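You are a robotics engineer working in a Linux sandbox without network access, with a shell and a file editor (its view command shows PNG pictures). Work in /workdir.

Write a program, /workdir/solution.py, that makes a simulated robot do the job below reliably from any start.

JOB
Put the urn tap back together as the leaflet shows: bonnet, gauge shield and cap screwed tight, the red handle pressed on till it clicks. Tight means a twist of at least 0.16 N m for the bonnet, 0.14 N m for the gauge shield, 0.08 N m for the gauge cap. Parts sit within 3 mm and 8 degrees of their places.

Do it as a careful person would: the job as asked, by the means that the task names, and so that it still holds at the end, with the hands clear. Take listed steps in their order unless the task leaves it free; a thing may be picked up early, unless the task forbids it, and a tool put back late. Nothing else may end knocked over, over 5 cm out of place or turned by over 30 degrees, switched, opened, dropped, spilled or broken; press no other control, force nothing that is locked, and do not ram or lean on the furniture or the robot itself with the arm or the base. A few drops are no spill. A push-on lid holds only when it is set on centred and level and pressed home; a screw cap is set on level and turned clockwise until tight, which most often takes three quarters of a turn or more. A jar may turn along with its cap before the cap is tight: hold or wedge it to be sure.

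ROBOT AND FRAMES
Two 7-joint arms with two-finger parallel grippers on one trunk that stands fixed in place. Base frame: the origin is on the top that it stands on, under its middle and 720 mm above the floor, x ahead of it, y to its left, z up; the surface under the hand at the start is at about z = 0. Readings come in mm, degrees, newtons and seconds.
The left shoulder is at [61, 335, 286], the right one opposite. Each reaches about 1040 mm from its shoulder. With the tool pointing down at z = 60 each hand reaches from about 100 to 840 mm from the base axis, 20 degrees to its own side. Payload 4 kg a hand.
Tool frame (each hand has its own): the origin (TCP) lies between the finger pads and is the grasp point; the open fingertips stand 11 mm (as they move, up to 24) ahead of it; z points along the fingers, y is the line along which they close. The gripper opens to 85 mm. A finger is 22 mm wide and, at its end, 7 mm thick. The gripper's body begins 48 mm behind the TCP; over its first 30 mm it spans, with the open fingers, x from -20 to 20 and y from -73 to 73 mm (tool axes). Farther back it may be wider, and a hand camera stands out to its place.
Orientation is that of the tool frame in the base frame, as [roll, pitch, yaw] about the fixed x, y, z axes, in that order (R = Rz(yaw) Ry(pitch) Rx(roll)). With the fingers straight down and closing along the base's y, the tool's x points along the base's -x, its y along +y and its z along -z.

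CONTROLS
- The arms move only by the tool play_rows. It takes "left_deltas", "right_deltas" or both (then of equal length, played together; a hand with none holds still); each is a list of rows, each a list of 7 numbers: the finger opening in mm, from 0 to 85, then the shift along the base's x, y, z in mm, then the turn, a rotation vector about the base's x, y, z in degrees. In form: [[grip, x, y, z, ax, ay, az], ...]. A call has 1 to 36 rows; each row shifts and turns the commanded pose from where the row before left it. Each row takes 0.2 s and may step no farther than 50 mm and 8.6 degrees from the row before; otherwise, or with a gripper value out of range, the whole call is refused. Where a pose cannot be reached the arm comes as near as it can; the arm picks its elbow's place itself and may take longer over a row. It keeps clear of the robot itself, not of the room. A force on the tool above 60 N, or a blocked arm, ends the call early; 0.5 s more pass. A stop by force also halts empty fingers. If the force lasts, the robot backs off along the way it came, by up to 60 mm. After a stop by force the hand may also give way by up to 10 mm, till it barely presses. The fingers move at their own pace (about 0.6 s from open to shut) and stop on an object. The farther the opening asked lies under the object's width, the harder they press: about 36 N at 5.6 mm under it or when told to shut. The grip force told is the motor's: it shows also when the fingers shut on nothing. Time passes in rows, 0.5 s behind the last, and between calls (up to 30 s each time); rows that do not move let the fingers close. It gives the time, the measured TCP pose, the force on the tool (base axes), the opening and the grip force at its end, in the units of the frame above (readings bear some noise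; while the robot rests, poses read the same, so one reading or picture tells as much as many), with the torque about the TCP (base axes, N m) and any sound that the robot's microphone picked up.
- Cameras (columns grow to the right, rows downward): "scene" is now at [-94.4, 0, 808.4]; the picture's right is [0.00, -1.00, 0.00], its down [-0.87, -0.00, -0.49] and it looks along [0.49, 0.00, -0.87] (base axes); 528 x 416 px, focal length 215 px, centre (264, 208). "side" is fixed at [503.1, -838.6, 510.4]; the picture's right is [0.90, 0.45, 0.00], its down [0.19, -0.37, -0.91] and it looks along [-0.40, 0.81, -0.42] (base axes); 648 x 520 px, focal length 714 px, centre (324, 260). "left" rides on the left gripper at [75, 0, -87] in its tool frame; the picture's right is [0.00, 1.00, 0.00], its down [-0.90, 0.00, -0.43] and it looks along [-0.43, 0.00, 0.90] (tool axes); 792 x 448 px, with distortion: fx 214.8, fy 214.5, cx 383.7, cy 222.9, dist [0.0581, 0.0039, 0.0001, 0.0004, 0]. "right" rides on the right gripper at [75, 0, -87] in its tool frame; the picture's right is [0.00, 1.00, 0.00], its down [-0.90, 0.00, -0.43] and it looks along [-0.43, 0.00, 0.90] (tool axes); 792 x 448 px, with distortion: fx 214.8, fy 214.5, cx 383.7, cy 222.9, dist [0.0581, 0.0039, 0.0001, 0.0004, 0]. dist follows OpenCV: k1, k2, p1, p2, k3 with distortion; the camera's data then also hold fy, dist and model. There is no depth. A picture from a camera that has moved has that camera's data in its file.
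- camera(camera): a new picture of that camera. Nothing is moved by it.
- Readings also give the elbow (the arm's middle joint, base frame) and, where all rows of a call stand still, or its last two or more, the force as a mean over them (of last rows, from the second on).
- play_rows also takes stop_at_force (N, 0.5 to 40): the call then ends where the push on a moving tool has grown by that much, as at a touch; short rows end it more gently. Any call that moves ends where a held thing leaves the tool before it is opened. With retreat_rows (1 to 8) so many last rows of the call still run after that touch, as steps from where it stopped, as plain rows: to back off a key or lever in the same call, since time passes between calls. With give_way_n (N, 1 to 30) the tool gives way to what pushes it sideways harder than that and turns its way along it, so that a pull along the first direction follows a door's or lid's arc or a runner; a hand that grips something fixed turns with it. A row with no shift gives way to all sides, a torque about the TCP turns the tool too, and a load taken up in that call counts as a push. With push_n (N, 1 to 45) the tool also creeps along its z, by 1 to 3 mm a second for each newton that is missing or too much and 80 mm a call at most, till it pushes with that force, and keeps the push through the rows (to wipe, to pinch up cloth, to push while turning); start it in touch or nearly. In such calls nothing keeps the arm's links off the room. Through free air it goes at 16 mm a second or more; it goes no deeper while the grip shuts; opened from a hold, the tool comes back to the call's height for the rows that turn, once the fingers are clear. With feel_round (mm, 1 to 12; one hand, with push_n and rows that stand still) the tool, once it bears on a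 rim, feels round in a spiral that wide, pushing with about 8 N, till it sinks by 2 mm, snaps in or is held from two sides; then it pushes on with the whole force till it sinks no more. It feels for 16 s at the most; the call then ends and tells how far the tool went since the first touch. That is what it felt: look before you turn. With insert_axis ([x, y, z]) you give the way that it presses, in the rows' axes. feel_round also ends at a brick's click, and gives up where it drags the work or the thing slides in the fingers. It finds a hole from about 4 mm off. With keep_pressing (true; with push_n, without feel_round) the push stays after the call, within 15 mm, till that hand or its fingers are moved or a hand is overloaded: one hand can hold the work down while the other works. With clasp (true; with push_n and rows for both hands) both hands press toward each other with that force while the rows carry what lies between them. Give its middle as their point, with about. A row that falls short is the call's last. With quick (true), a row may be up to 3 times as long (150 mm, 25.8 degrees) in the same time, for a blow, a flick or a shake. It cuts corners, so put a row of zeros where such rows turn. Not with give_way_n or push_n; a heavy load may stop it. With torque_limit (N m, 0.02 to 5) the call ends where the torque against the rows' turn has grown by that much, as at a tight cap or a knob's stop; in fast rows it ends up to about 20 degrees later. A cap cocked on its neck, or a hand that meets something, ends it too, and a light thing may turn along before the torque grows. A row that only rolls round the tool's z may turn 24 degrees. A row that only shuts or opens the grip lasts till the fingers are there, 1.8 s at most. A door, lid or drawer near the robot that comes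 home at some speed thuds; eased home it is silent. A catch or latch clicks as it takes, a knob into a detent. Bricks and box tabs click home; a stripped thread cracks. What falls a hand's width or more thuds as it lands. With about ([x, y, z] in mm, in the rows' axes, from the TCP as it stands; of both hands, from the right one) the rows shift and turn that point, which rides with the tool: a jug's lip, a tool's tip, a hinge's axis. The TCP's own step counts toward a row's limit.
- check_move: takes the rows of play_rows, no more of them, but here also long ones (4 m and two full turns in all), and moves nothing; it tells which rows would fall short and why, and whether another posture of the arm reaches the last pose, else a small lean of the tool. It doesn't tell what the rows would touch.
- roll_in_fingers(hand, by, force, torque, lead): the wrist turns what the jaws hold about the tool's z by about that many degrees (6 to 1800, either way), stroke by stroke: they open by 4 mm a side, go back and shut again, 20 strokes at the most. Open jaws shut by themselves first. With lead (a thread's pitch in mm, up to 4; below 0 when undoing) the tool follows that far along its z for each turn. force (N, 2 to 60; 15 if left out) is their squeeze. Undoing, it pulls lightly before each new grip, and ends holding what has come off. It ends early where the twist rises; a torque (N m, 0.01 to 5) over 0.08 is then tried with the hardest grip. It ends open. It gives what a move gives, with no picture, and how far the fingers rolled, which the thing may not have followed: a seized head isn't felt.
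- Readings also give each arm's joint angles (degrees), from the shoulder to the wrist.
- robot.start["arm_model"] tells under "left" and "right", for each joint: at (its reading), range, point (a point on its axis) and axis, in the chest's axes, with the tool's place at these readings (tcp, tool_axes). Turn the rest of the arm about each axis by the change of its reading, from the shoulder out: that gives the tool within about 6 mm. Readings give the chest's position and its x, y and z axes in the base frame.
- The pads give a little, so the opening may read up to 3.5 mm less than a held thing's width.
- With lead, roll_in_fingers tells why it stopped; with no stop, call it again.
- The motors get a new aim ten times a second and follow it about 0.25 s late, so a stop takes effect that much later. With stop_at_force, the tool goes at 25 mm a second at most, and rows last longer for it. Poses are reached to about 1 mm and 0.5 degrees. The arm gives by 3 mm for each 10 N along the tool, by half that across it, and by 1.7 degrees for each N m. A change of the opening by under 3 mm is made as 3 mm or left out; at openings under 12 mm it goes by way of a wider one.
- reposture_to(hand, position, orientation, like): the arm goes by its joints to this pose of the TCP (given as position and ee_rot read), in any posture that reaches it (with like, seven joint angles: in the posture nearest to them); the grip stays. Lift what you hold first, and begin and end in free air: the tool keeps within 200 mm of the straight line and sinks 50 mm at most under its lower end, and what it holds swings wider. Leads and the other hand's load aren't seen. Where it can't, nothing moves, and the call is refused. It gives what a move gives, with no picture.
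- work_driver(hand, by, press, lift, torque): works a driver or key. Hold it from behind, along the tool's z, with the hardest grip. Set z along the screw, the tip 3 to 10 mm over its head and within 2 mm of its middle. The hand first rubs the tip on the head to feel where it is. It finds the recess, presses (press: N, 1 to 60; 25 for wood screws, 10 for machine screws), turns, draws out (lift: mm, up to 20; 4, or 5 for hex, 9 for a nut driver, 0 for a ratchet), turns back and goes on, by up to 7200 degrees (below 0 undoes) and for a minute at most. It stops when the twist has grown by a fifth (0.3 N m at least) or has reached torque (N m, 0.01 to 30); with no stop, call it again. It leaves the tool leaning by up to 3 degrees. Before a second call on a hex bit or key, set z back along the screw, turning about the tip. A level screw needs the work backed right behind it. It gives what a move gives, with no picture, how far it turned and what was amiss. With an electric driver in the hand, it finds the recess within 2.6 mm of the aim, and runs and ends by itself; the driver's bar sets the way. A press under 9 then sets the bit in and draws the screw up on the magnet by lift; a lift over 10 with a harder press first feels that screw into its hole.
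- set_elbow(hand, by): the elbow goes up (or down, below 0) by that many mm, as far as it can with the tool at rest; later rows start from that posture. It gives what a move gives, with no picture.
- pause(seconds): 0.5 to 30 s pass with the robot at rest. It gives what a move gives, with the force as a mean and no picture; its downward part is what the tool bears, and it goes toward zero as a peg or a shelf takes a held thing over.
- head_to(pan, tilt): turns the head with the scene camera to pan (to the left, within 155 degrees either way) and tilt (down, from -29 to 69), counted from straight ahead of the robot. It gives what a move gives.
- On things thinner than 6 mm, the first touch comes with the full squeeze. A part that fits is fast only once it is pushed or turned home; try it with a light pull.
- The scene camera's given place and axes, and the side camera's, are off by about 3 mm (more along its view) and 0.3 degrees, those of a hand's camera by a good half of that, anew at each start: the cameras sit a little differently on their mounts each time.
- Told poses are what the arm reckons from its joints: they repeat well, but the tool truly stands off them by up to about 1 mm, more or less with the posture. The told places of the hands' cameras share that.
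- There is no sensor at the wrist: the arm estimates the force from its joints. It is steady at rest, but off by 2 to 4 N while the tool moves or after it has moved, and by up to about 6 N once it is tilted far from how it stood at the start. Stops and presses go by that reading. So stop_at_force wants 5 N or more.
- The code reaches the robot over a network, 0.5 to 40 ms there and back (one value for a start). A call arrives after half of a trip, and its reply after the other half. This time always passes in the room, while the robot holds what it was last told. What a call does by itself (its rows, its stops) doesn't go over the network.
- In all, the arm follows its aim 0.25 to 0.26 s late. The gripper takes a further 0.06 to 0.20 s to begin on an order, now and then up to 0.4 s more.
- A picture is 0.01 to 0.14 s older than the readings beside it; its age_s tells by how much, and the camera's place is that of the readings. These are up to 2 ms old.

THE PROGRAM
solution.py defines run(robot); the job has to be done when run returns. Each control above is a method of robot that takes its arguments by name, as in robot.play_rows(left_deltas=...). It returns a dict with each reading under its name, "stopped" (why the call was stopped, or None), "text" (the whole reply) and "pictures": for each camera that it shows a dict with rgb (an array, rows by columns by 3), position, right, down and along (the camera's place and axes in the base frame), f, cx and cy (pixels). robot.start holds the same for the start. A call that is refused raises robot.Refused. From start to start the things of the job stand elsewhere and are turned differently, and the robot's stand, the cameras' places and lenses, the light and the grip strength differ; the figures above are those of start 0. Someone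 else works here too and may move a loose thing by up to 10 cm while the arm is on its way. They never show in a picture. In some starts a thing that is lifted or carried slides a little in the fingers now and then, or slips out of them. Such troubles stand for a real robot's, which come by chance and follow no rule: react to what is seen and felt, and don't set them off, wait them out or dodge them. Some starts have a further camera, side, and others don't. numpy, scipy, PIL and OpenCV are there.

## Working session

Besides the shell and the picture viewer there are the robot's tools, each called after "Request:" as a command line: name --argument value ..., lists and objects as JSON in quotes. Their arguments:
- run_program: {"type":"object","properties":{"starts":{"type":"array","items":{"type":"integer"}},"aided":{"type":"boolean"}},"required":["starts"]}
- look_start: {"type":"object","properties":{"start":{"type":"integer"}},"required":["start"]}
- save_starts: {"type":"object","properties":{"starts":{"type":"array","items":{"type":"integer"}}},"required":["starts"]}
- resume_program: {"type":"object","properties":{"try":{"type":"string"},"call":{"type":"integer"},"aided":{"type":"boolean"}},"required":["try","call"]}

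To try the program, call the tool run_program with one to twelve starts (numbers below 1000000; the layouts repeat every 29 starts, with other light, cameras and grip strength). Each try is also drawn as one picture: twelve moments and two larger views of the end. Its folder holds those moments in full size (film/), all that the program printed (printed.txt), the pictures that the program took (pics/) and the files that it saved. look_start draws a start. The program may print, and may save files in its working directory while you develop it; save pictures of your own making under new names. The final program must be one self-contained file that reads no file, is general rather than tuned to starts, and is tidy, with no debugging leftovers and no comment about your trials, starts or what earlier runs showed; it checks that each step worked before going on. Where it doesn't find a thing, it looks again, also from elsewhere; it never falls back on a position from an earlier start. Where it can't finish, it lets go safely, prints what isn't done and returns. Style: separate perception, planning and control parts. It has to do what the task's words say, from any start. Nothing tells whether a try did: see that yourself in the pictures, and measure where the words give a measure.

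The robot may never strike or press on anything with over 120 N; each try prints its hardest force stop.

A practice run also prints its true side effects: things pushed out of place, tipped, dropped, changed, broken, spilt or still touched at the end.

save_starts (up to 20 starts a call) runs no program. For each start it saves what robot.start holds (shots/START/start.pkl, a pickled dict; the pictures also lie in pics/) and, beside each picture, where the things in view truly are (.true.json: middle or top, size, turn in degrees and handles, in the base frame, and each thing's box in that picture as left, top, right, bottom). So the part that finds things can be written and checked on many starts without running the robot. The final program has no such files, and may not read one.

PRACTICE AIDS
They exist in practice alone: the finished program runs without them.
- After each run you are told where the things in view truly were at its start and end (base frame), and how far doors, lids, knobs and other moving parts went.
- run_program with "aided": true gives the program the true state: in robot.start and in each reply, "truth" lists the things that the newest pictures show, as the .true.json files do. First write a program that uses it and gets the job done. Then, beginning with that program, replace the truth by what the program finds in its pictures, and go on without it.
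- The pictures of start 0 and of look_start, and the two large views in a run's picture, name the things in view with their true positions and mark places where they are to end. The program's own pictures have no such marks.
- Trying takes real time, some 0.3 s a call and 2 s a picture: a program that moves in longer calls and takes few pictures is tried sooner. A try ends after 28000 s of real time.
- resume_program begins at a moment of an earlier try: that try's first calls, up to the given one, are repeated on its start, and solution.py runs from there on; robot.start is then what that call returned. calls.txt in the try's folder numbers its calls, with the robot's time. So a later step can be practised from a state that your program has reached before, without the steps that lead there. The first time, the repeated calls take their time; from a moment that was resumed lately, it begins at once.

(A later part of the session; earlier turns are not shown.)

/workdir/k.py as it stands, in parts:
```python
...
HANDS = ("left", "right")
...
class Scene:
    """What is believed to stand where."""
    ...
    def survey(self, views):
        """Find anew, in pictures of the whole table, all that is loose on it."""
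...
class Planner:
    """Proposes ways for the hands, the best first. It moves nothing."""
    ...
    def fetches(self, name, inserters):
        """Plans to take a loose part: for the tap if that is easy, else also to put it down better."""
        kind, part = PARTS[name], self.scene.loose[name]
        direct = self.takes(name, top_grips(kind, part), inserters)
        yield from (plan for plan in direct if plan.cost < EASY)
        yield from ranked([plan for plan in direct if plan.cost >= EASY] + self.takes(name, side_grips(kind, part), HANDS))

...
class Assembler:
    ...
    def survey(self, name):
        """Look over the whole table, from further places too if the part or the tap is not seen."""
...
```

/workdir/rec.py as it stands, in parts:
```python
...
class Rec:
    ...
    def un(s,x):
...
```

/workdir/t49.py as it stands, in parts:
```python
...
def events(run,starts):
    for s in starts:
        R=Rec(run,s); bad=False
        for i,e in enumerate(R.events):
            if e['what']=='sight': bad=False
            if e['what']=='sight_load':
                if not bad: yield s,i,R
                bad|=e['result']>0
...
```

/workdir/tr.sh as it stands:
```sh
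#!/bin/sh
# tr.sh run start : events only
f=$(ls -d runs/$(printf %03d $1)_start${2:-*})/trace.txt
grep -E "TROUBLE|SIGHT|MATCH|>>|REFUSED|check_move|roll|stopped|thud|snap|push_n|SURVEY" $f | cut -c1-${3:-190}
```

Request:
run_program --starts '[3,4,5,7,8,9,10,11,12,13,14,24]' --aided true

```text
start 3: the program did not end by itself; ended at 51 s after 38 calls; force stops 0; side effects: none; picture: runs/039_start3/film.png
truly, at the start (base frame, mm): seat cup middle [171.0, -274.0, 11.0], turned 87.0 degrees; valve stem middle [176.0, 183.0, 26.0], turned -158.0 degrees; valve spring middle [135.0, -222.0, 8.0], turned -135.0 degrees; gauge seal middle [342.0, -315.0, 4.0], turned 152.0 degrees; sight tube middle [254.0, 126.0, 54.0], turned -94.0 degrees; bonnet middle [122.0, 235.0, 21.0], turned -122.0 degrees; tap handle middle [134.0, 112.0, 9.0], turned -129.0 degrees; gauge shield middle [95.0, 51.0, 14.0], turned 140.0 degrees; gauge cap middle [82.0, -142.0, 8.0], turned -160.0 degrees; leaflet middle [453.0, -59.0, 133.0], turned -91.0 degrees; leaflet middle [506.0, -710.0, 133.0], turned -91.0 degrees; thrust washer middle [335.0, -468.0, 3.0], turned -91.0 degrees; wash jet middle [267.0, -454.0, 17.0], turned -91.0 degrees; spacer bush middle [336.0, -403.0, 8.0], turned -91.0 degrees; wash jet middle [268.0, -410.0, 17.0], turned -91.0 degrees; wash jet middle [222.0, -453.0, 17.0], turned -91.0 degrees
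truly, at the end (base frame, mm): seat cup middle [171.0, -274.0, 11.0], turned 87.0 degrees; valve stem middle [176.0, 183.0, 26.0], turned -158.0 degrees; valve spring middle [135.0, -222.0, 8.0], turned -135.0 degrees; gauge seal middle [342.0, -315.0, 4.0], turned 152.0 degrees; sight tube middle [254.0, 126.0, 54.0], turned -94.0 degrees; bonnet middle [122.0, 235.0, 21.0], turned -122.0 degrees; tap handle middle [134.0, 112.0, 9.0], turned -129.0 degrees; gauge shield middle [95.0, 51.0, 14.0], turned 140.0 degrees; gauge cap middle [82.0, -142.0, 8.0], turned -160.0 degrees; leaflet middle [506.0, -710.0, 133.0], turned -91.0 degrees; wash arm middle [280.0, -707.0, 13.0], turned -91.0 degrees; rinse arm middle [352.0, -708.0, 10.0], turned -91.0 degrees; folded blue t-shirt middle [160.0, 542.0, 31.0], turned -89.0 degrees; folded blue t-shirt middle [161.0, 534.0, 10.0], turned -92.0 degrees; wash jet middle [267.0, -454.0, 17.0], turned -91.0 degrees; thrust washer middle [335.0, -468.0, 3.0], turned -91.0 degrees

start 4: the program ran to its end; ended at 1244 s after 860 calls; force stops 0; side effects: none; picture: runs/039_start4/film.png
truly, at the start (base frame, mm): seat cup middle [154.0, -350.0, 11.0], turned -117.0 degrees; valve stem middle [140.0, 186.0, 26.0], turned 105.0 degrees; valve spring middle [330.0, -289.0, 8.0], turned 108.0 degrees; gauge seal middle [147.0, -197.0, 4.0], turned -110.0 degrees; sight tube middle [239.0, 111.0, 54.0], turned -77.0 degrees; bonnet middle [228.0, 294.0, 21.0], turned 49.0 degrees; tap handle middle [335.0, 226.0, 9.0], turned -40.0 degrees; gauge shield middle [181.0, 39.0, 14.0], turned 87.0 degrees; gauge cap middle [125.0, -86.0, 8.0], turned 122.0 degrees; leaflet middle [453.0, -59.0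, 133.0], turned -91.0 degrees; spacer bush middle [336.0, -403.0, 8.0], turned -91.0 degrees; thrust washer middle [335.0, -468.0, 3.0], turned -91.0 degrees; wash jet middle [268.0, -410.0, 17.0], turned -91.0 degrees; wash jet middle [267.0, -454.0, 17.0], turned -91.0 degrees; wash jet middle [223.0, -409.0, 17.0], turned -91.0 degrees; wash jet middle [222.0, -453.0, 17.0], turned -91.0 degrees
truly, at the end (base frame, mm): seat cup middle [231.0, -11.0, 69.0], turned 164.0 degrees; valve stem middle [231.0, -12.0, 92.0], turned 102.0 degrees; valve spring middle [231.0, -12.0, 92.0], turned 166.0 degrees; gauge seal middle [229.0, -79.0, 92.0], turned -1.0 degrees; sight tube middle [239.0, 111.0, 54.0], turned -77.0 degrees; bonnet middle [230.0, -11.0, 85.0], turned 34.0 degrees; tap handle middle [231.0, -12.0, 132.0], turned -90.0 degrees; gauge shield middle [167.0, 40.0, 14.0], turned 172.0 degrees; gauge cap middle [125.0, -86.0, 8.0], turned 122.0 degrees; leaflet middle [506.0, -710.0, 133.0], turned -91.0 degrees; wash arm middle [280.0, -707.0, 13.0], turned -91.0 degrees; rinse arm middle [352.0, -708.0, 10.0], turned -91.0 degrees; folded blue t-shirt middle [160.0, 542.0, 31.0], turned -89.0 degrees; folded blue t-shirt middle [161.0, 534.0, 10.0], turned -92.0 degrees; wash jet middle [267.0, -454.0, 17.0], turned -91.0 degrees; thrust washer middle [335.0, -468.0, 3.0], turned -91.0 degrees
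gauge seal: it does not sit in its place
gauge seal: it does not sit in its place
gauge seal: it does not sit in its place
gauge seal: it does not sit in its place
gauge seal: it does not sit in its place
gauge seal: it does not sit in its place
gauge seal: the fingers did not close on it
gauge seal: it has slipped out of the fingers
gauge seal: the fingers did not close on it
gauge seal: the fingers did not close on it
Not done: gauge seal, sight tube, gauge shield, gauge cap
calls 860 t 1244.3 cpu 86

start 5: the program ran to its end; ended at 1107 s after 596 calls; force stops 0; side effects: none; picture: runs/039_start5/film.png
truly, at the start (base frame, mm): seat cup middle [87.0, 5.0, 11.0], turned 155.0 degrees; valve stem middle [292.0, 305.0, 26.0], turned 44.0 degrees; valve spring middle [132.0, -141.0, 8.0], turned -18.0 degrees; gauge seal middle [140.0, 55.0, 4.0], turned -134.0 degrees; sight tube middle [255.0, 156.0, 54.0], turned -99.0 degrees; bonnet middle [153.0, 155.0, 21.0], turned 139.0 degrees; tap handle middle [83.0, 202.0, 9.0], turned -11.0 degrees; gauge shield middle [196.0, 281.0, 14.0], turned -45.0 degrees; gauge cap middle [338.0, -247.0, 8.0], turned 19.0 degrees; leaflet middle [453.0, 11.0, 133.0], turned -91.0 degrees; draining block middle [259.0, 181.0, 9.0], turned -99.0 degrees; spacer bush middle [335.0, -332.0, 8.0], turned -91.0 degrees; wash jet middle [267.0, -339.0, 17.0], turned -91.0 degrees; wash jet middle [267.0, -383.0, 17.0], turned -91.0 degrees; wash jet middle [222.0, -339.0, 17.0], turned -91.0 degrees; thrust washer middle [335.0, -397.0, 3.0], turned -91.0 degrees
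truly, at the end (base frame, mm): seat cup middle [230.0, 60.0, 69.0], turned 133.0 degrees; valve stem middle [230.0, 60.0, 92.0], turned 23.0 degrees; valve spring middle [229.0, 61.0, 92.0], turned 13.0 degrees; gauge seal middle [230.0, -9.0, 70.0], turned -135.0 degrees; sight tube middle [229.0, -9.0, 124.0], turned -115.0 degrees; bonnet middle [230.0, 59.0, 85.0], turned 122.0 degrees; tap handle middle [230.0, 60.0, 132.0], turned -90.0 degrees; gauge shield middle [229.0, -9.0, 130.0], turned -79.0 degrees; gauge cap middle [229.0, -9.0, 180.0], turned 3.0 degrees; leaflet middle [505.0, -639.0, 133.0], turned -91.0 degrees; wash arm middle [280.0, -636.0, 13.0], turned -91.0 degrees; rinse arm middle [352.0, -637.0, 10.0], turned -91.0 degrees; folded blue t-shirt middle [160.0, 613.0, 31.0], turned -89.0 degrees; folded blue t-shirt middle [161.0, 604.0, 10.0], turned -92.0 degrees; clean-out stopper middle [260.0, -933.0, 17.0], turned -91.0 degrees; nozzle block middle [215.0, -911.0, 8.0], turned -91.0 degrees
calls 596 t 1106.9 cpu 64

start 7: the program ran to its end; ended at 1216 s after 653 calls; force stops 0; side effects: none; picture: runs/039_start7/film.png
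truly, at the start (base frame, mm): seat cup middle [141.0, -188.0, 11.0], turned -163.0 degrees; valve stem middle [104.0, -127.0, 26.0], turned 105.0 degrees; valve spring middle [305.0, -290.0, 8.0], turned 43.0 degrees; gauge seal middle [266.0, -320.0, 4.0], turned -133.0 degrees; sight tube middle [291.0, 144.0, 54.0], turned -64.0 degrees; bonnet middle [356.0, 200.0, 21.0], turned 63.0 degrees; tap handle middle [184.0, 133.0, 9.0], turned 179.0 degrees; gauge shield middle [33.0, 173.0, 14.0], turned 110.0 degrees; gauge cap middle [128.0, -266.0, 8.0], turned -104.0 degrees; leaflet middle [454.0, -76.0, 133.0], turned -91.0 degrees; spacer bush middle [336.0, -403.0, 8.0], turned -91.0 degrees; wash jet middle [268.0, -410.0, 17.0], turned -91.0 degrees; wash jet middle [267.0, -454.0, 17.0], turned -91.0 degrees; thrust washer middle [335.0, -468.0, 3.0], turned -91.0 degrees; wash jet middle [223.0, -409.0, 17.0], turned -91.0 degrees; wash jet middle [222.0, -453.0, 17.0], turned -91.0 degrees
truly, at the end (base frame, mm): seat cup middle [230.0, -11.0, 69.0], turned -148.0 degrees; valve stem middle [230.0, -11.0, 92.0], turned 135.0 degrees; valve spring middle [229.0, -10.0, 92.0], turned 116.0 degrees; gauge seal middle [229.0, -80.0, 70.0], turned -88.0 degrees; sight tube middle [229.0, -80.0, 124.0], turned -65.0 degrees; bonnet middle [230.0, -11.0, 85.0], turned 33.0 degrees; tap handle middle [230.0, -11.0, 132.0], turned -91.0 degrees; gauge shield middle [229.0, -79.0, 130.0], turned -16.0 degrees; gauge cap middle [229.0, -79.0, 180.0], turned -179.0 degrees; leaflet middle [506.0, -710.0, 133.0], turned -91.0 degrees; wash arm middle [280.0, -707.0, 13.0], turned -91.0 degrees; rinse arm middle [352.0, -708.0, 10.0], turned -91.0 degrees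; folded blue t-shirt middle [160.0, 542.0, 31.0], turned -89.0 degrees; folded blue t-shirt middle [161.0, 534.0, 10.0], turned -92.0 degrees; wash jet middle [267.0, -454.0, 17.0], turned -91.0 degrees; thrust washer middle [335.0, -468.0, 3.0], turned -91.0 degrees
tap handle: it has slid in the fingers
calls 653 t 1215.7 cpu 76

start 8: the program ran to its end; ended at 1092 s after 585 calls; force stops 0; side effects: none; picture: runs/039_start8/film.png
truly, at the start (base frame, mm): seat cup middle [362.0, -236.0, 11.0], turned 43.0 degrees; valve stem middle [83.0, 130.0, 26.0], turned 34.0 degrees; valve spring middle [175.0, 0.0, 8.0], turned 9.0 degrees; gauge seal middle [258.0, -68.0, 4.0], turned 37.0 degrees; sight tube middle [290.0, 200.0, 54.0], turned -111.0 degrees; bonnet middle [152.0, 246.0, 21.0], turned 136.0 degrees; tap handle middle [121.0, 83.0, 9.0], turned -94.0 degrees; gauge shield middle [265.0, 358.0, 14.0], turned -165.0 degrees; gauge cap middle [267.0, -149.0, 8.0], turned -145.0 degrees; leaflet middle [489.0, 47.0, 133.0], turned -91.0 degrees; draining block middle [299.0, 224.0, 9.0], turned -111.0 degrees; wash jet middle [303.0, -304.0, 17.0], turned -91.0 degrees; wash jet middle [258.0, -303.0, 17.0], turned -91.0 degrees; spacer bush middle [371.0, -297.0, 8.0], turned -91.0 degrees; wash jet middle [213.0, -303.0, 17.0], turned -91.0 degrees; wash jet middle [302.0, -348.0, 17.0], turned -91.0 degrees
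truly, at the end (base frame, mm): seat cup middle [266.0, 95.0, 69.0], turned 21.0 degrees; valve stem middle [266.0, 95.0, 92.0], turned -2.0 degrees; valve spring middle [265.0, 95.0, 92.0], turned 125.0 degrees; gauge seal middle [265.0, 27.0, 70.0], turned 104.0 degrees; sight tube middle [265.0, 27.0, 124.0], turned -127.0 degrees; bonnet middle [266.0, 95.0, 85.0], turned 106.0 degrees; tap handle middle [266.0, 95.0, 132.0], turned 89.0 degrees; gauge shield middle [265.0, 27.0, 130.0], turned 154.0 degrees; gauge cap middle [265.0, 27.0, 180.0], turned -143.0 degrees; folded blue t-shirt middle [195.0, 648.0, 31.0], turned -89.0 degrees; wash arm middle [315.0, -601.0, 13.0], turned -91.0 degrees; folded blue t-shirt middle [196.0, 640.0, 10.0], turned -92.0 degrees; rinse arm middle [387.0, -602.0, 10.0], turned -91.0 degrees; leaflet middle [541.0, -604.0, 133.0], turned -91.0 degrees; clean-out stopper middle [296.0, -898.0, 17.0], turned -91.0 degrees; nozzle block middle [251.0, -875.0, 8.0], turned -91.0 degrees
calls 585 t 1092.4 cpu 64

start 9: the program ran to its end; ended at 1230 s after 685 calls; force stops 0; side effects: none; picture: runs/039_start9/film.png
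truly, at the start (base frame, mm): seat cup middle [36.0, -74.0, 11.0], turned -20.0 degrees; valve stem middle [345.0, 351.0, 26.0], turned -81.0 degrees; valve spring middle [124.0, -24.0, 8.0], turned -24.0 degrees; gauge seal middle [154.0, -164.0, 4.0], turned 172.0 degrees; sight tube middle [236.0, 254.0, 54.0], turned -101.0 degrees; bonnet middle [68.0, 83.0, 21.0], turned 2.0 degrees; tap handle middle [252.0, 424.0, 9.0], turned 62.0 degrees; gauge shield middle [136.0, 202.0, 14.0], turned 81.0 degrees; gauge cap middle [72.0, -200.0, 8.0], turned -164.0 degrees; leaflet middle [453.0, 82.0, 133.0], turned -91.0 degrees; draining block middle [240.0, 278.0, 9.0], turned -101.0 degrees; spacer bush middle [335.0, -261.0, 8.0], turned -91.0 degrees; wash jet middle [267.0, -269.0, 17.0], turned -91.0 degrees; wash jet middle [222.0, -268.0, 17.0], turned -91.0 degrees; folded blue t-shirt middle [160.0, 684.0, 31.0], turned -89.0 degrees; folded blue t-shirt middle [161.0, 675.0, 10.0], turned -92.0 degrees
truly, at the end (base frame, mm): seat cup middle [230.0, 129.0, 69.0], turned 1.0 degrees; valve stem middle [230.0, 130.0, 92.0], turned 176.0 degrees; valve spring middle [231.0, 129.0, 92.0], turned -7.0 degrees; gauge seal middle [229.0, 62.0, 70.0], turned -157.0 degrees; sight tube middle [230.0, 61.0, 124.0], turned -101.0 degrees; bonnet middle [230.0, 130.0, 85.0], turned 48.0 degrees; tap handle middle [230.0, 130.0, 132.0], turned -91.0 degrees; gauge shield middle [229.0, 62.0, 130.0], turned 78.0 degrees; gauge cap middle [229.0, 62.0, 180.0], turned 165.0 degrees; folded blue t-shirt middle [160.0, 684.0, 31.0], turned -89.0 degrees; leaflet middle [505.0, -569.0, 133.0], turned -91.0 degrees; wash arm middle [280.0, -566.0, 13.0], turned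 -91.0 degrees; rinse arm middle [352.0, -567.0, 10.0], turned -91.0 degrees; folded blue t-shirt middle [161.0, 675.0, 10.0], turned -92.0 degrees; clean-out stopper middle [260.0, -863.0, 17.0], turned -91.0 degrees; nozzle block middle [215.0, -840.0, 8.0], turned -91.0 degrees
seat cup: it has slid in the fingers
calls 685 t 1230.4 cpu 82

start 10: the program ran to its end; ended at 1187 s after 673 calls; force stops 0; side effects: none; picture: runs/039_start10/film.png
truly, at the start (base frame, mm): seat cup middle [135.0, -162.0, 11.0], turned -109.0 degrees; valve stem middle [216.0, 188.0, 7.0], turned 56.0 degrees; valve spring middle [327.0, -353.0, 8.0], turned 127.0 degrees; gauge seal middle [240.0, -297.0, 4.0], turned -110.0 degrees; sight tube middle [285.0, 128.0, 54.0], turned -88.0 degrees; bonnet middle [134.0, 136.0, 21.0], turned 118.0 degrees; tap handle middle [33.0, 154.0, 9.0], turned -143.0 degrees; gauge shield middle [121.0, 21.0, 14.0], turned 133.0 degrees; gauge cap middle [198.0, -183.0, 8.0], turned 4.0 degrees; leaflet middle [453.0, -72.0, 133.0], turned -90.0 degrees; spacer bush middle [336.0, -403.0, 8.0], turned -91.0 degrees; thrust washer middle [335.0, -468.0, 3.0], turned -91.0 degrees; wash jet middle [267.0, -454.0, 17.0], turned -91.0 degrees; wash jet middle [268.0, -410.0, 17.0], turned -91.0 degrees; leaflet middle [506.0, -710.0, 133.0], turned -91.0 degrees; wash jet middle [222.0, -453.0, 17.0], turned -91.0 degrees
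truly, at the end (base frame, mm): seat cup middle [230.0, -12.0, 69.0], turned -67.0 degrees; valve stem middle [231.0, -12.0, 92.0], turned 157.0 degrees; valve spring middle [231.0, -12.0, 92.0], turned -79.0 degrees; gauge seal middle [229.0, -79.0, 70.0], turned -88.0 degrees; sight tube middle [229.0, -79.0, 124.0], turned -89.0 degrees; bonnet middle [230.0, -11.0, 85.0], turned 89.0 degrees; tap handle middle [231.0, -12.0, 132.0], turned -90.0 degrees; gauge shield middle [229.0, -79.0, 130.0], turned 17.0 degrees; gauge cap middle [229.0, -79.0, 180.0], turned 49.0 degrees; leaflet middle [506.0, -710.0, 133.0], turned -91.0 degrees; wash arm middle [280.0, -707.0, 13.0], turned -91.0 degrees; rinse arm middle [352.0, -708.0, 10.0], turned -91.0 degrees; folded blue t-shirt middle [160.0, 542.0, 31.0], turned -89.0 degrees; folded blue t-shirt middle [161.0, 534.0, 10.0], turned -92.0 degrees; wash jet middle [267.0, -454.0, 17.0], turned -91.0 degrees; thrust washer middle [335.0, -468.0, 3.0], turned -91.0 degrees
calls 673 t 1186.9 cpu 69

start 11: the program ran to its end; ended at 1080 s after 603 calls; force stops 0; side effects: none; picture: runs/039_start11/film.png
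truly, at the start (base frame, mm): seat cup middle [97.0, 53.0, 11.0], turned -41.0 degrees; valve stem middle [61.0, 158.0, 26.0], turned -12.0 degrees; valve spring middle [91.0, -112.0, 8.0], turned 96.0 degrees; gauge seal middle [283.0, -262.0, 4.0], turned -175.0 degrees; sight tube middle [263.0, 167.0, 54.0], turned -103.0 degrees; bonnet middle [166.0, 139.0, 21.0], turned -40.0 degrees; tap handle middle [340.0, 274.0, 9.0], turned 117.0 degrees; gauge shield middle [194.0, 323.0, 14.0], turned -137.0 degrees; gauge cap middle [254.0, -174.0, 8.0], turned -128.0 degrees; leaflet middle [446.0, 1.0, 133.0], turned -93.0 degrees; spacer bush middle [336.0, -332.0, 8.0], turned -91.0 degrees; wash jet middle [267.0, -339.0, 17.0], turned -91.0 degrees; wash jet middle [222.0, -339.0, 17.0], turned -91.0 degrees; thrust washer middle [335.0, -397.0, 3.0], turned -91.0 degrees; wash jet middle [267.0, -383.0, 17.0], turned -91.0 degrees; draining block middle [269.0, 191.0, 9.0], turned -103.0 degrees
truly, at the end (base frame, mm): seat cup middle [230.0, 59.0, 69.0], turned -57.0 degrees; valve stem middle [230.0, 59.0, 92.0], turned -44.0 degrees; valve spring middle [230.0, 59.0, 92.0], turned 127.0 degrees; gauge seal middle [229.0, -9.0, 70.0], turned -120.0 degrees; sight tube middle [230.0, -8.0, 124.0], turned -118.0 degrees; bonnet middle [230.0, 59.0, 85.0], turned -40.0 degrees; tap handle middle [230.0, 59.0, 132.0], turned -91.0 degrees; gauge shield middle [229.0, -9.0, 130.0], turned 162.0 degrees; gauge cap middle [229.0, -9.0, 180.0], turned -127.0 degrees; leaflet middle [506.0, -639.0, 133.0], turned -91.0 degrees; wash arm middle [280.0, -636.0, 13.0], turned -91.0 degrees; rinse arm middle [352.0, -637.0, 10.0], turned -91.0 degrees; folded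 blue t-shirt middle [160.0, 613.0, 31.0], turned -89.0 degrees; folded blue t-shirt middle [161.0, 604.0, 10.0], turned -92.0 degrees; clean-out stopper middle [260.0, -933.0, 17.0], turned -91.0 degrees; nozzle block middle [216.0, -911.0, 8.0], turned -91.0 degrees
calls 603 t 1079.9 cpu 64

start 12: the program did not end by itself; ended at 807 s after 534 calls; force stops 0; side effects: none; picture: runs/039_start12/film.png
truly, at the start (base frame, mm): seat cup middle [138.0, -130.0, 11.0], turned -77.0 degrees; valve stem middle [356.0, 450.0, 26.0], turned -38.0 degrees; valve spring middle [287.0, -160.0, 8.0], turned 149.0 degrees; gauge seal middle [218.0, 185.0, 4.0], turned -39.0 degrees; sight tube middle [250.0, 269.0, 54.0], turned -75.0 degrees; bonnet middle [109.0, 4.0, 21.0], turned -168.0 degrees; tap handle middle [160.0, 375.0, 9.0], turned 63.0 degrees; gauge shield middle [380.0, 340.0, 14.0], turned -60.0 degrees; gauge cap middle [315.0, -198.0, 8.0], turned 146.0 degrees; leaflet middle [477.0, 22.0, 133.0], turned -89.0 degrees; draining block middle [243.0, 293.0, 9.0], turned -75.0 degrees; spacer bush middle [371.0, -297.0, 8.0], turned -91.0 degrees; wash jet middle [303.0, -304.0, 17.0], turned -91.0 degrees; wash jet middle [258.0, -303.0, 17.0], turned -91.0 degrees; wash jet middle [302.0, -348.0, 17.0], turned -91.0 degrees; thrust washer middle [370.0, -362.0, 3.0], turned -91.0 degrees
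truly, at the end (base frame, mm): seat cup middle [266.0, 95.0, 69.0], turned -49.0 degrees; valve stem middle [265.0, 95.0, 92.0], turned -81.0 degrees; valve spring middle [266.0, 95.0, 92.0], turned 149.0 degrees; gauge seal middle [266.0, 27.0, 70.0], turned -1.0 degrees; sight tube middle [265.0, 26.0, 124.0], turned -91.0 degrees; bonnet middle [266.0, 95.0, 85.0], turned -147.0 degrees; tap handle middle [265.0, 95.0, 132.0], turned -90.0 degrees; gauge shield middle [444.0, 312.0, 14.0], turned 100.0 degrees; gauge cap middle [315.0, -198.0, 8.0], turned 146.0 degrees; folded blue t-shirt middle [195.0, 648.0, 31.0], turned -89.0 degrees; wash arm middle [315.0, -601.0, 13.0], turned -91.0 degrees; folded blue t-shirt middle [196.0, 640.0, 10.0], turned -92.0 degrees; rinse arm middle [387.0, -602.0, 10.0], turned -91.0 degrees; leaflet middle [541.0, -604.0, 133.0], turned -91.0 degrees; clean-out stopper middle [296.0, -898.0, 17.0], turned -91.0 degrees; nozzle block middle [251.0, -875.0, 8.0], turned -91.0 degrees
gauge shield: it has slipped out of the fingers

start 13: the program ran to its end; ended at 1356 s after 762 calls; force stops 0; side effects: none; picture: runs/039_start13/film.png
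truly, at the start (base frame, mm): seat cup middle [186.0, 52.0, 11.0], turned 18.0 degrees; valve stem middle [165.0, 129.0, 26.0], turned 152.0 degrees; valve spring middle [25.0, -151.0, 8.0], turned -156.0 degrees; gauge seal middle [135.0, -121.0, 4.0], turned -29.0 degrees; sight tube middle [268.0, 138.0, 54.0], turned -123.0 degrees; bonnet middle [116.0, -1.0, 21.0], turned -62.0 degrees; tap handle middle [100.0, -85.0, 9.0], turned 87.0 degrees; gauge shield middle [153.0, 237.0, 14.0], turned -72.0 degrees; gauge cap middle [206.0, -258.0, 8.0], turned -126.0 degrees; leaflet middle [453.0, -59.0, 133.0], turned -91.0 degrees; spacer bush middle [336.0, -403.0, 8.0], turned -91.0 degrees; wash jet middle [268.0, -410.0, 17.0], turned -91.0 degrees; wash jet middle [223.0, -409.0, 17.0], turned -91.0 degrees; wash jet middle [267.0, -454.0, 17.0], turned -91.0 degrees; thrust washer middle [335.0, -468.0, 3.0], turned -91.0 degrees; wash jet middle [222.0, -453.0, 17.0], turned -91.0 degrees
truly, at the end (base frame, mm): seat cup middle [230.0, -11.0, 69.0], turned -12.0 degrees; valve stem middle [230.0, -11.0, 92.0], turned 152.0 degrees; valve spring middle [230.0, -11.0, 92.0], turned -110.0 degrees; gauge seal middle [229.0, -79.0, 70.0], turned -16.0 degrees; sight tube middle [230.0, -79.0, 124.0], turned -125.0 degrees; bonnet middle [230.0, -11.0, 85.0], turned -48.0 degrees; tap handle middle [230.0, -11.0, 132.0], turned 89.0 degrees; gauge shield middle [229.0, -79.0, 130.0], turned -28.0 degrees; gauge cap middle [229.0, -79.0, 180.0], turned -111.0 degrees; leaflet middle [506.0, -710.0, 133.0], turned -91.0 degrees; wash arm middle [280.0, -707.0, 13.0], turned -91.0 degrees; rinse arm middle [352.0, -708.0, 10.0], turned -91.0 degrees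; folded blue t-shirt middle [160.0, 542.0, 31.0], turned -89.0 degrees; folded blue t-shirt middle [161.0, 534.0, 10.0], turned -92.0 degrees; wash jet middle [267.0, -454.0, 17.0], turned -91.0 degrees; thrust washer middle [335.0, -468.0, 3.0], turned -91.0 degrees
tap handle: it could not be got into a good grip
tap handle: it does not click
calls 762 t 1355.5 cpu 96

start 14: the program did not end by itself; ended at 55 s after 39 calls; force stops 0; side effects: none; picture: runs/039_start14/film.png
truly, at the start (base frame, mm): seat cup middle [181.0, -235.0, 11.0], turned 41.0 degrees; valve stem middle [437.0, 236.0, 26.0], turned 137.0 degrees; valve spring middle [213.0, -293.0, 8.0], turned 91.0 degrees; gauge seal middle [288.0, -327.0, 4.0], turned 72.0 degrees; sight tube middle [290.0, 125.0, 54.0], turned -79.0 degrees; bonnet middle [246.0, 276.0, 21.0], turned -94.0 degrees; tap handle middle [111.0, -56.0, 9.0], turned 151.0 degrees; gauge shield middle [97.0, 89.0, 14.0], turned -171.0 degrees; gauge cap middle [144.0, -289.0, 8.0], turned -53.0 degrees; leaflet middle [445.0, -82.0, 133.0], turned -97.0 degrees; thrust washer middle [335.0, -468.0, 3.0], turned -91.0 degrees; spacer bush middle [335.0, -403.0, 8.0], turned -91.0 degrees; wash jet middle [267.0, -454.0, 17.0], turned -91.0 degrees; leaflet middle [505.0, -710.0, 133.0], turned -91.0 degrees; wash jet middle [267.0, -410.0, 17.0], turned -91.0 degrees; wash jet middle [222.0, -453.0, 17.0], turned -91.0 degrees
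truly, at the end (base frame, mm): seat cup middle [181.0, -235.0, 11.0], turned 41.0 degrees; valve stem middle [437.0, 236.0, 26.0], turned 137.0 degrees; valve spring middle [213.0, -293.0, 8.0], turned 91.0 degrees; gauge seal middle [288.0, -327.0, 4.0], turned 72.0 degrees; sight tube middle [290.0, 125.0, 54.0], turned -79.0 degrees; bonnet middle [246.0, 276.0, 21.0], turned -94.0 degrees; tap handle middle [111.0, -56.0, 9.0], turned 151.0 degrees; gauge shield middle [97.0, 89.0, 14.0], turned -171.0 degrees; gauge cap middle [144.0, -289.0, 8.0], turned -53.0 degrees; leaflet middle [505.0, -710.0, 133.0], turned -91.0 degrees; wash arm middle [280.0, -707.0, 13.0], turned -91.0 degrees; rinse arm middle [352.0, -708.0, 10.0], turned -91.0 degrees; folded blue t-shirt middle [160.0, 542.0, 31.0], turned -89.0 degrees; folded blue t-shirt middle [161.0, 534.0, 10.0], turned -92.0 degrees; wash jet middle [267.0, -454.0, 17.0], turned -91.0 degrees; thrust washer middle [335.0, -468.0, 3.0], turned -91.0 degrees

start 24: the program ran to its end; ended at 1555 s after 1127 calls; force stops 0; side effects: none; picture: runs/039_start24/film.png
truly, at the start (base frame, mm): seat cup middle [132.0, -18.0, 11.0], turned 145.0 degrees; valve stem middle [39.0, 246.0, 26.0], turned 163.0 degrees; valve spring middle [131.0, 40.0, 8.0], turned -137.0 degrees; gauge seal middle [66.0, -25.0, 4.0], turned -141.0 degrees; sight tube middle [191.0, 346.0, 54.0], turned -77.0 degrees; bonnet middle [-13.0, 210.0, 21.0], turned 166.0 degrees; tap handle middle [306.0, 489.0, 9.0], turned 15.0 degrees; gauge shield middle [-6.0, 434.0, 14.0], turned -93.0 degrees; gauge cap middle [197.0, -50.0, 8.0], turned 136.0 degrees; leaflet middle [383.0, 139.0, 133.0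], turned -91.0 degrees; spacer bush middle [265.0, -191.0, 8.0], turned -91.0 degrees; wash jet middle [197.0, -198.0, 17.0], turned -91.0 degrees; thrust washer middle [264.0, -256.0, 3.0], turned -91.0 degrees; wash jet middle [152.0, -197.0, 17.0], turned -91.0 degrees; wash jet middle [196.0, -242.0, 17.0], turned -91.0 degrees; draining block middle [185.0, 370.0, 9.0], turned -77.0 degrees
truly, at the end (base frame, mm): seat cup middle [159.0, 202.0, 69.0], turned 149.0 degrees; valve stem middle [159.0, 202.0, 92.0], turned 146.0 degrees; valve spring middle [160.0, 202.0, 92.0], turned -132.0 degrees; gauge seal middle [66.0, -25.0, 4.0], turned -141.0 degrees; sight tube middle [191.0, 346.0, 54.0], turned -77.0 degrees; bonnet middle [159.0, 201.0, 85.0], turned 129.0 degrees; tap handle middle [49.0, 159.0, 25.0], turned -91.0 degrees; gauge shield middle [-6.0, 434.0, 14.0], turned -93.0 degrees; gauge cap middle [197.0, -50.0, 8.0], turned 136.0 degrees; leaflet middle [435.0, -498.0, 133.0], turned -91.0 degrees; clean-out stopper middle [190.0, -792.0, 17.0], turned -91.0 degrees; rinse arm middle [281.0, -496.0, 10.0], turned -91.0 degrees; nozzle block middle [145.0, -769.0, 8.0], turned -91.0 degrees; folded blue t-shirt middle [89.0, 754.0, 31.0], turned -89.0 degrees; wash arm middle [209.0, -495.0, 13.0], turned -91.0 degrees; folded blue t-shirt middle [90.0, 746.0, 10.0], turned -92.0 degrees
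seat cup: it has slid in the fingers
seat cup: it has slid in the fingers
seat cup: it has slid in the fingers
tap handle: there is no place to put it down
tap handle: it could not be got into a good grip
tap handle: it does not click
tap handle: it does not click
tap handle: it does not click
tap handle: it does not click
tap handle: it does not click
tap handle: it does not click
tap handle: it does not click
tap handle: it does not click
Not done: tap handle, gauge seal, sight tube, gauge shield, gauge cap
calls 1127 t 1554.7 cpu 152
```

```bash
cd /workdir; free -m; for s in 3 14 12; do echo == $s; ls runs/039_start$s; cat runs/039_start$s/printed.txt | tail; tail -3 runs/039_start$s/trace.txt | cut -c1-200; tail -2 runs/039_start$s/calls.txt | cut -c1-200; done; dmesg 2>/dev/null | tail -5; cat /sys/fs/cgroup/memory.max /sys/fs/cgroup/memory.events /sys/fs/cgroup/memory.peak 2>/dev/null
```

```text
               total        used        free      shared  buff/cache   available
Mem:            3984         319        3707          13         162        3665
Swap:              0           0           0
== 3
calls.txt
film
film.png
pics
printed.txt
solution.py
trace.txt
 35   42.9 PIC 7 right
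 37   44.6 r play (5, array([ 0.,  0., 70.]))  -> [165.3 -92.5 370.4] F [-2.5 -2.4 -1.2] w 85.1 0.1 q [22, -8, -36, 101, -5, 86, -42]   
 38   51.1 r play (30, array([ 135.1, -581.5,  -40. ]))  -> [ 300.3 -674.2  329.7] F [-1.  -2.1  0.9] w 85.1 0.1 q [-43, 15, 16, 85, -4, 80, 4]   
37 44.6 s play_rows
38 51.1 s play_rows
== 14
calls.txt
film
film.png
pics
printed.txt
solution.py
trace.txt
 36   46.4 PIC 7 right
 38   48.0 r play (5, array([ 0.,  0., 70.]))  -> [165.9 -92.6 369.3] F [ 1.3  2.1 -1.9] w 85.1 0.2 q [7, -10, -48, 100, -7, 87, -38]   
 39   54.6 r play (30, array([ 135.1, -581.5,  -40. ]))  -> [ 300.7 -675.1  329.3] F [-1.   1.6  2. ] w 85.1 0.0 q [-54, 15, 1, 84, 0, 80, 0]   
38 48.0 s play_rows
39 54.6 s play_rows
== 12
calls.txt
film
film.png
pics
printed.txt
solution.py
trace.txt
gauge shield: it has slipped out of the fingers
531  799.6 PIC 82 right
533  806.2 r play (29, array([ 135.1, -581.5,    0. ]))  -> [ 300.8 -674.1  299.2] F [ 0.9  0.  -1.6] w 85.3 0.1 q [-44, 16, 15, 89, -4, 75, 5]   
534  807.3 r play (3, array([ 0.,  0., 30.]))  -> [ 300.8 -674.7  330.2] F [ 1.6 -0.1 -1.1] w 85.3 0.2 q [-44, 15, 15, 85, -4, 80, 5]   
533 806.2 s play_rows
534 807.3 s play_rows
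```

```bash
cd /workdir && cat > t66.py <<'E'
from rec import *
import resource,tracemalloc
rss=lambda: resource.getrusage(resource.RUSAGE_SELF).ru_maxrss/1024
print('import',rss())
R=Rec(39,5); R.pics=R.pics[:8]; R.events=R.events[:1]
e=R.events[0]; sc=Scene([R.A[h].foot for h in HANDS]); views,=R.un(e['args']); print('loaded',rss())
tracemalloc.start()
t=time.process_time(); sc.survey(views); print('survey',rss(),time.process_time()-t,np.array(tracemalloc.get_traced_memory())/1e6)
print({n:p.p.round(1).tolist() for n,p in sc.loose.items()})
def size(x): return sum(size(a) for a in x) if isinstance(x,(list,tuple)) else x.nbytes
print([round(sum(size(a) for a in v.cache.values())/1e6) for v in views], sc.clutter.nbytes/1e6)
del views; R.views={}
P=Planner(sc,R.A); tracemalloc.reset_peak()
for n in ('handle','shield'):
    p=next(P.fetches(n,list(HANDS))); print(n,np.array(tracemalloc.get_traced_memory())/1e6,rss())
E
python t66.py
```

```text
import 96.91015625
loaded 142.234375
survey 534.4765625 18.31433808 [250.53 373.66]
{'tube': [255.4, 156.3, 4.1], 'bonnet': [152.3, 155.0, -0.3], 'cap': [338.5, -247.1, 0.0], 'cup': [86.4, 4.9, -0.4], 'handle': [87.0, 226.1, 12.1], 'seal': [139.7, 55.3, -0.2], 'stem': [292.2, 305.4, 0.1], 'shield': [161.7, 314.4, 16.4], 'spring': [130.8, -142.1, 0.2]}
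[28, 28, 28, 28, 28, 28, 28, 28] 23.078016
handle [23.46 24.72] 534.4765625
shield [23.47 24.77] 534.4765625
```

```bash
cd /workdir && sh tr.sh 39 4 200 | sed -n '/=== seal/,$p' | grep -v SIGHT_LOAD | head -70
```

```text
387  644.8 >> assemble =================== seal
392  653.2 >> take left cost 1.3 lean 0
393  653.2 E52 SIGHT 0.1s seal [ 147.  -196.8    4.4] tilt 0 yaw -0 TRUE [147.0, -197.0, 4.0] tilt 0 (n393)
395  655.3 E53 SIGHT 0.2s seal [ 147.  -196.9    3.6] tilt 0 yaw -0 TRUE [147.0, -197.0, 4.0] tilt 0 (n395)
403  667.7 >> lower 
406  670.0 E56 SIGHT_TARGET 0.2s meets [229.  -79.6  90.4] rests [229.  -79.6  86.7] tap [229.7 -11.8   0.5]
415  678.8 l play (6, array([ 0. ,  0. , -5.8])) {'stop_at_force': 6.0} -> [229.6 -80.  117.9] F [-1.1  0.9  0.8] w 12.4 16.0 q [56, 33, -16, 102, 12, 47, -32] stopped in row 6 (left hand): the force 
418  680.9 >> inspect 
425  686.8 MATCH score 0.60 col 0.80 off [-1.3  1.6  5.1] | [227.5 -78.   91.4] tilt 2 yaw -91 TRUE [229.0, -79.0, 91.0] tilt 24 (n425)
425  686.8 E58 SIGHT_FITTED 0.2s seal False | [227.5 -78.   91.4] tilt 2 yaw -91 TRUE [229.0, -79.0, 91.0] tilt 24 (n425)
432  695.4 MATCH score 0.68 col 0.71 off [-0.8  0.6  4.5] | [228.  -79.   90.8] tilt 1 yaw -91 TRUE [229.0, -79.0, 91.0] tilt 24 (n432)
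432  695.4 E59 SIGHT_FITTED 0.2s seal False | [228.  -79.   90.8] tilt 1 yaw -91 TRUE [229.0, -79.0, 91.0] tilt 24 (n432)
432  695.4 !! TROUBLE in assemble it does not sit in its place
432  695.4 >> recover 
433  696.4 >> assemble =================== seal
433  696.4 >> take_back 
446  716.0 >> lower 
449  718.3 E62 SIGHT_TARGET 0.2s meets [229.  -79.2  90.2] rests [229.  -79.2  86.5] tap [229.8 -11.6   0.2]
462  729.9 >> inspect 
469  735.9 E64 SIGHT_FITTED 0.0s seal False | none
476  744.4 E65 SIGHT_FITTED 0.0s seal False | none
476  744.4 !! TROUBLE in assemble it does not sit in its place
476  744.4 >> recover 
477  745.2 >> inspect 
483  750.3 E66 SIGHT_FITTED 0.0s seal False | none
489  761.4 E67 SIGHT_FITTED 0.0s seal False | none
489  761.4 >> assemble =================== seal
489  761.4 >> survey 
527  814.5 E68 SURVEY 6.2s tap (array([229.8, -11.6,   0.2]), np.float64(-90.7)) block [233.2 134.8   0.2]
529  822.8 check_move NO right hand would fall short: row 12, 13 (row 12: the arm would meet the robot's body; short by 55.0 mm and 9.0 degrees; another posture of the arm reaches the l
530  822.8 check_move NO right hand would fall short: row 10, 11, 12, 13 (row 10: joint 6 at its end (1 is at the shoulder); short by 16.0 mm and 3.0 degrees; another posture of the arm
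534  835.7 >> take right cost 8.7 lean 0
535  835.7 E69 SIGHT 0.1s seal [ 96.8 120.    6.8] tilt 90 yaw 133 TRUE [96.0, 120.0, 7.0] tilt 90 (n535)
537  837.6 E70 SIGHT 0.2s seal [ 97.  119.9   6.5] tilt 90 yaw 133 TRUE [96.0, 120.0, 7.0] tilt 90 (n537)
542  845.2 >> set_down 
559  878.7 >> take left cost 5.2 lean 50
560  878.7 E73 SIGHT 0.1s seal [139.5 158.6   6.7] tilt 90 yaw 42 TRUE [140.0, 160.0, 7.0] tilt 90 (n560)
562  880.6 E74 SIGHT 0.2s seal [139.6 158.9   7. ] tilt 90 yaw 43 TRUE [140.0, 160.0, 7.0] tilt 90 (n562)
567  888.4 >> set_down 
582  913.3 >> take left cost 1.5 lean 0
583  913.3 E77 SIGHT 0.1s seal [408.7 218.4   4. ] tilt 0 yaw 13 TRUE [409.0, 219.0, 4.0] tilt 0 (n583)
585  915.9 E78 SIGHT 0.2s seal [408.7 218.4   3.3] tilt 0 yaw 13 TRUE [409.0, 219.0, 4.0] tilt 0 (n585)
594  931.6 >> lower 
597  933.9 E81 SIGHT_TARGET 0.2s meets [229.  -79.4  90.4] rests [229.  -79.4  86.7] tap [229.6 -11.6   0.4]
610  945.9 >> inspect 
616  951.1 MATCH score 0.60 col 0.78 off [-0.8  2.   6.1] | [228.  -77.4  92.4] tilt 1 yaw -91 TRUE [229.0, -79.0, 91.0] tilt 25 (n616)
616  951.1 E83 SIGHT_FITTED 0.2s seal False | [228.  -77.4  92.4] tilt 1 yaw -91 TRUE [229.0, -79.0, 91.0] tilt 25 (n616)
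623  959.6 MATCH score 0.62 col 0.73 off [-0.7  0.7  4.2] | [228.1 -78.7  90.5] tilt 1 yaw -91 TRUE [229.0, -79.0, 91.0] tilt 25 (n623)
623  959.6 E84 SIGHT_FITTED 0.2s seal False | [228.1 -78.7  90.5] tilt 1 yaw -91 TRUE [229.0, -79.0, 91.0] tilt 25 (n623)
623  959.6 !! TROUBLE in assemble it does not sit in its place
623  959.6 >> recover 
624  960.6 >> assemble =================== seal
624  960.6 >> take_back 
637  980.7 >> lower 
640  983.0 E87 SIGHT_TARGET 0.2s meets [229.  -79.5  90.3] rests [229.  -79.5  86.6] tap [229.6 -11.7   0.3]
673 1010.1 >> inspect 
680 1016.1 MATCH score 0.59 col 0.78 off [-1.2  1.8  6.3] | [227.7 -77.7  92.6] tilt 2 yaw -91 TRUE [229.0, -79.0, 91.0] tilt 26 (n680)
680 1016.1 E89 SIGHT_FITTED 0.2s seal False | [227.7 -77.7  92.6] tilt 2 yaw -91 TRUE [229.0, -79.0, 91.0] tilt 26 (n680)
687 1024.9 MATCH score 0.60 col 0.81 off [0.3 1.6 3.7] | [229.2 -78.1  90. ] tilt 1 yaw -91 TRUE [229.0, -79.0, 91.0] tilt 26 (n687)
687 1024.9 E90 SIGHT_FITTED 0.2s seal False | [229.2 -78.1  90. ] tilt 1 yaw -91 TRUE [229.0, -79.0, 91.0] tilt 26 (n687)
687 1024.9 !! TROUBLE in assemble it does not sit in its place
687 1024.9 >> recover 
688 1025.8 >> assemble =================== seal
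688 1025.8 >> take_back 
701 1045.8 >> lower 
704 1048.1 E93 SIGHT_TARGET 0.3s meets [229.  -79.6  90.1] rests [229.  -79.6  86.4] tap [229.5 -12.   -0. ]
723 1064.1 >> inspect 
730 1070.0 MATCH score 0.62 col 0.78 off [-1.   2.   6.5] | [227.6 -77.8  92.8] tilt 1 yaw -91 TRUE [229.0, -79.0, 91.0] tilt 28 (n730)
730 1070.0 E95 SIGHT_FITTED 0.2s seal False | [227.6 -77.8  92.8] tilt 1 yaw -91 TRUE [229.0, -79.0, 91.0] tilt 28 (n730)
737 1078.7 MATCH score 0.55 col 0.74 off [0.  2.  4.5] | [228.6 -77.8  90.8] tilt 1 yaw -91 TRUE [229.0, -79.0, 91.0] tilt 28 (n737)
```

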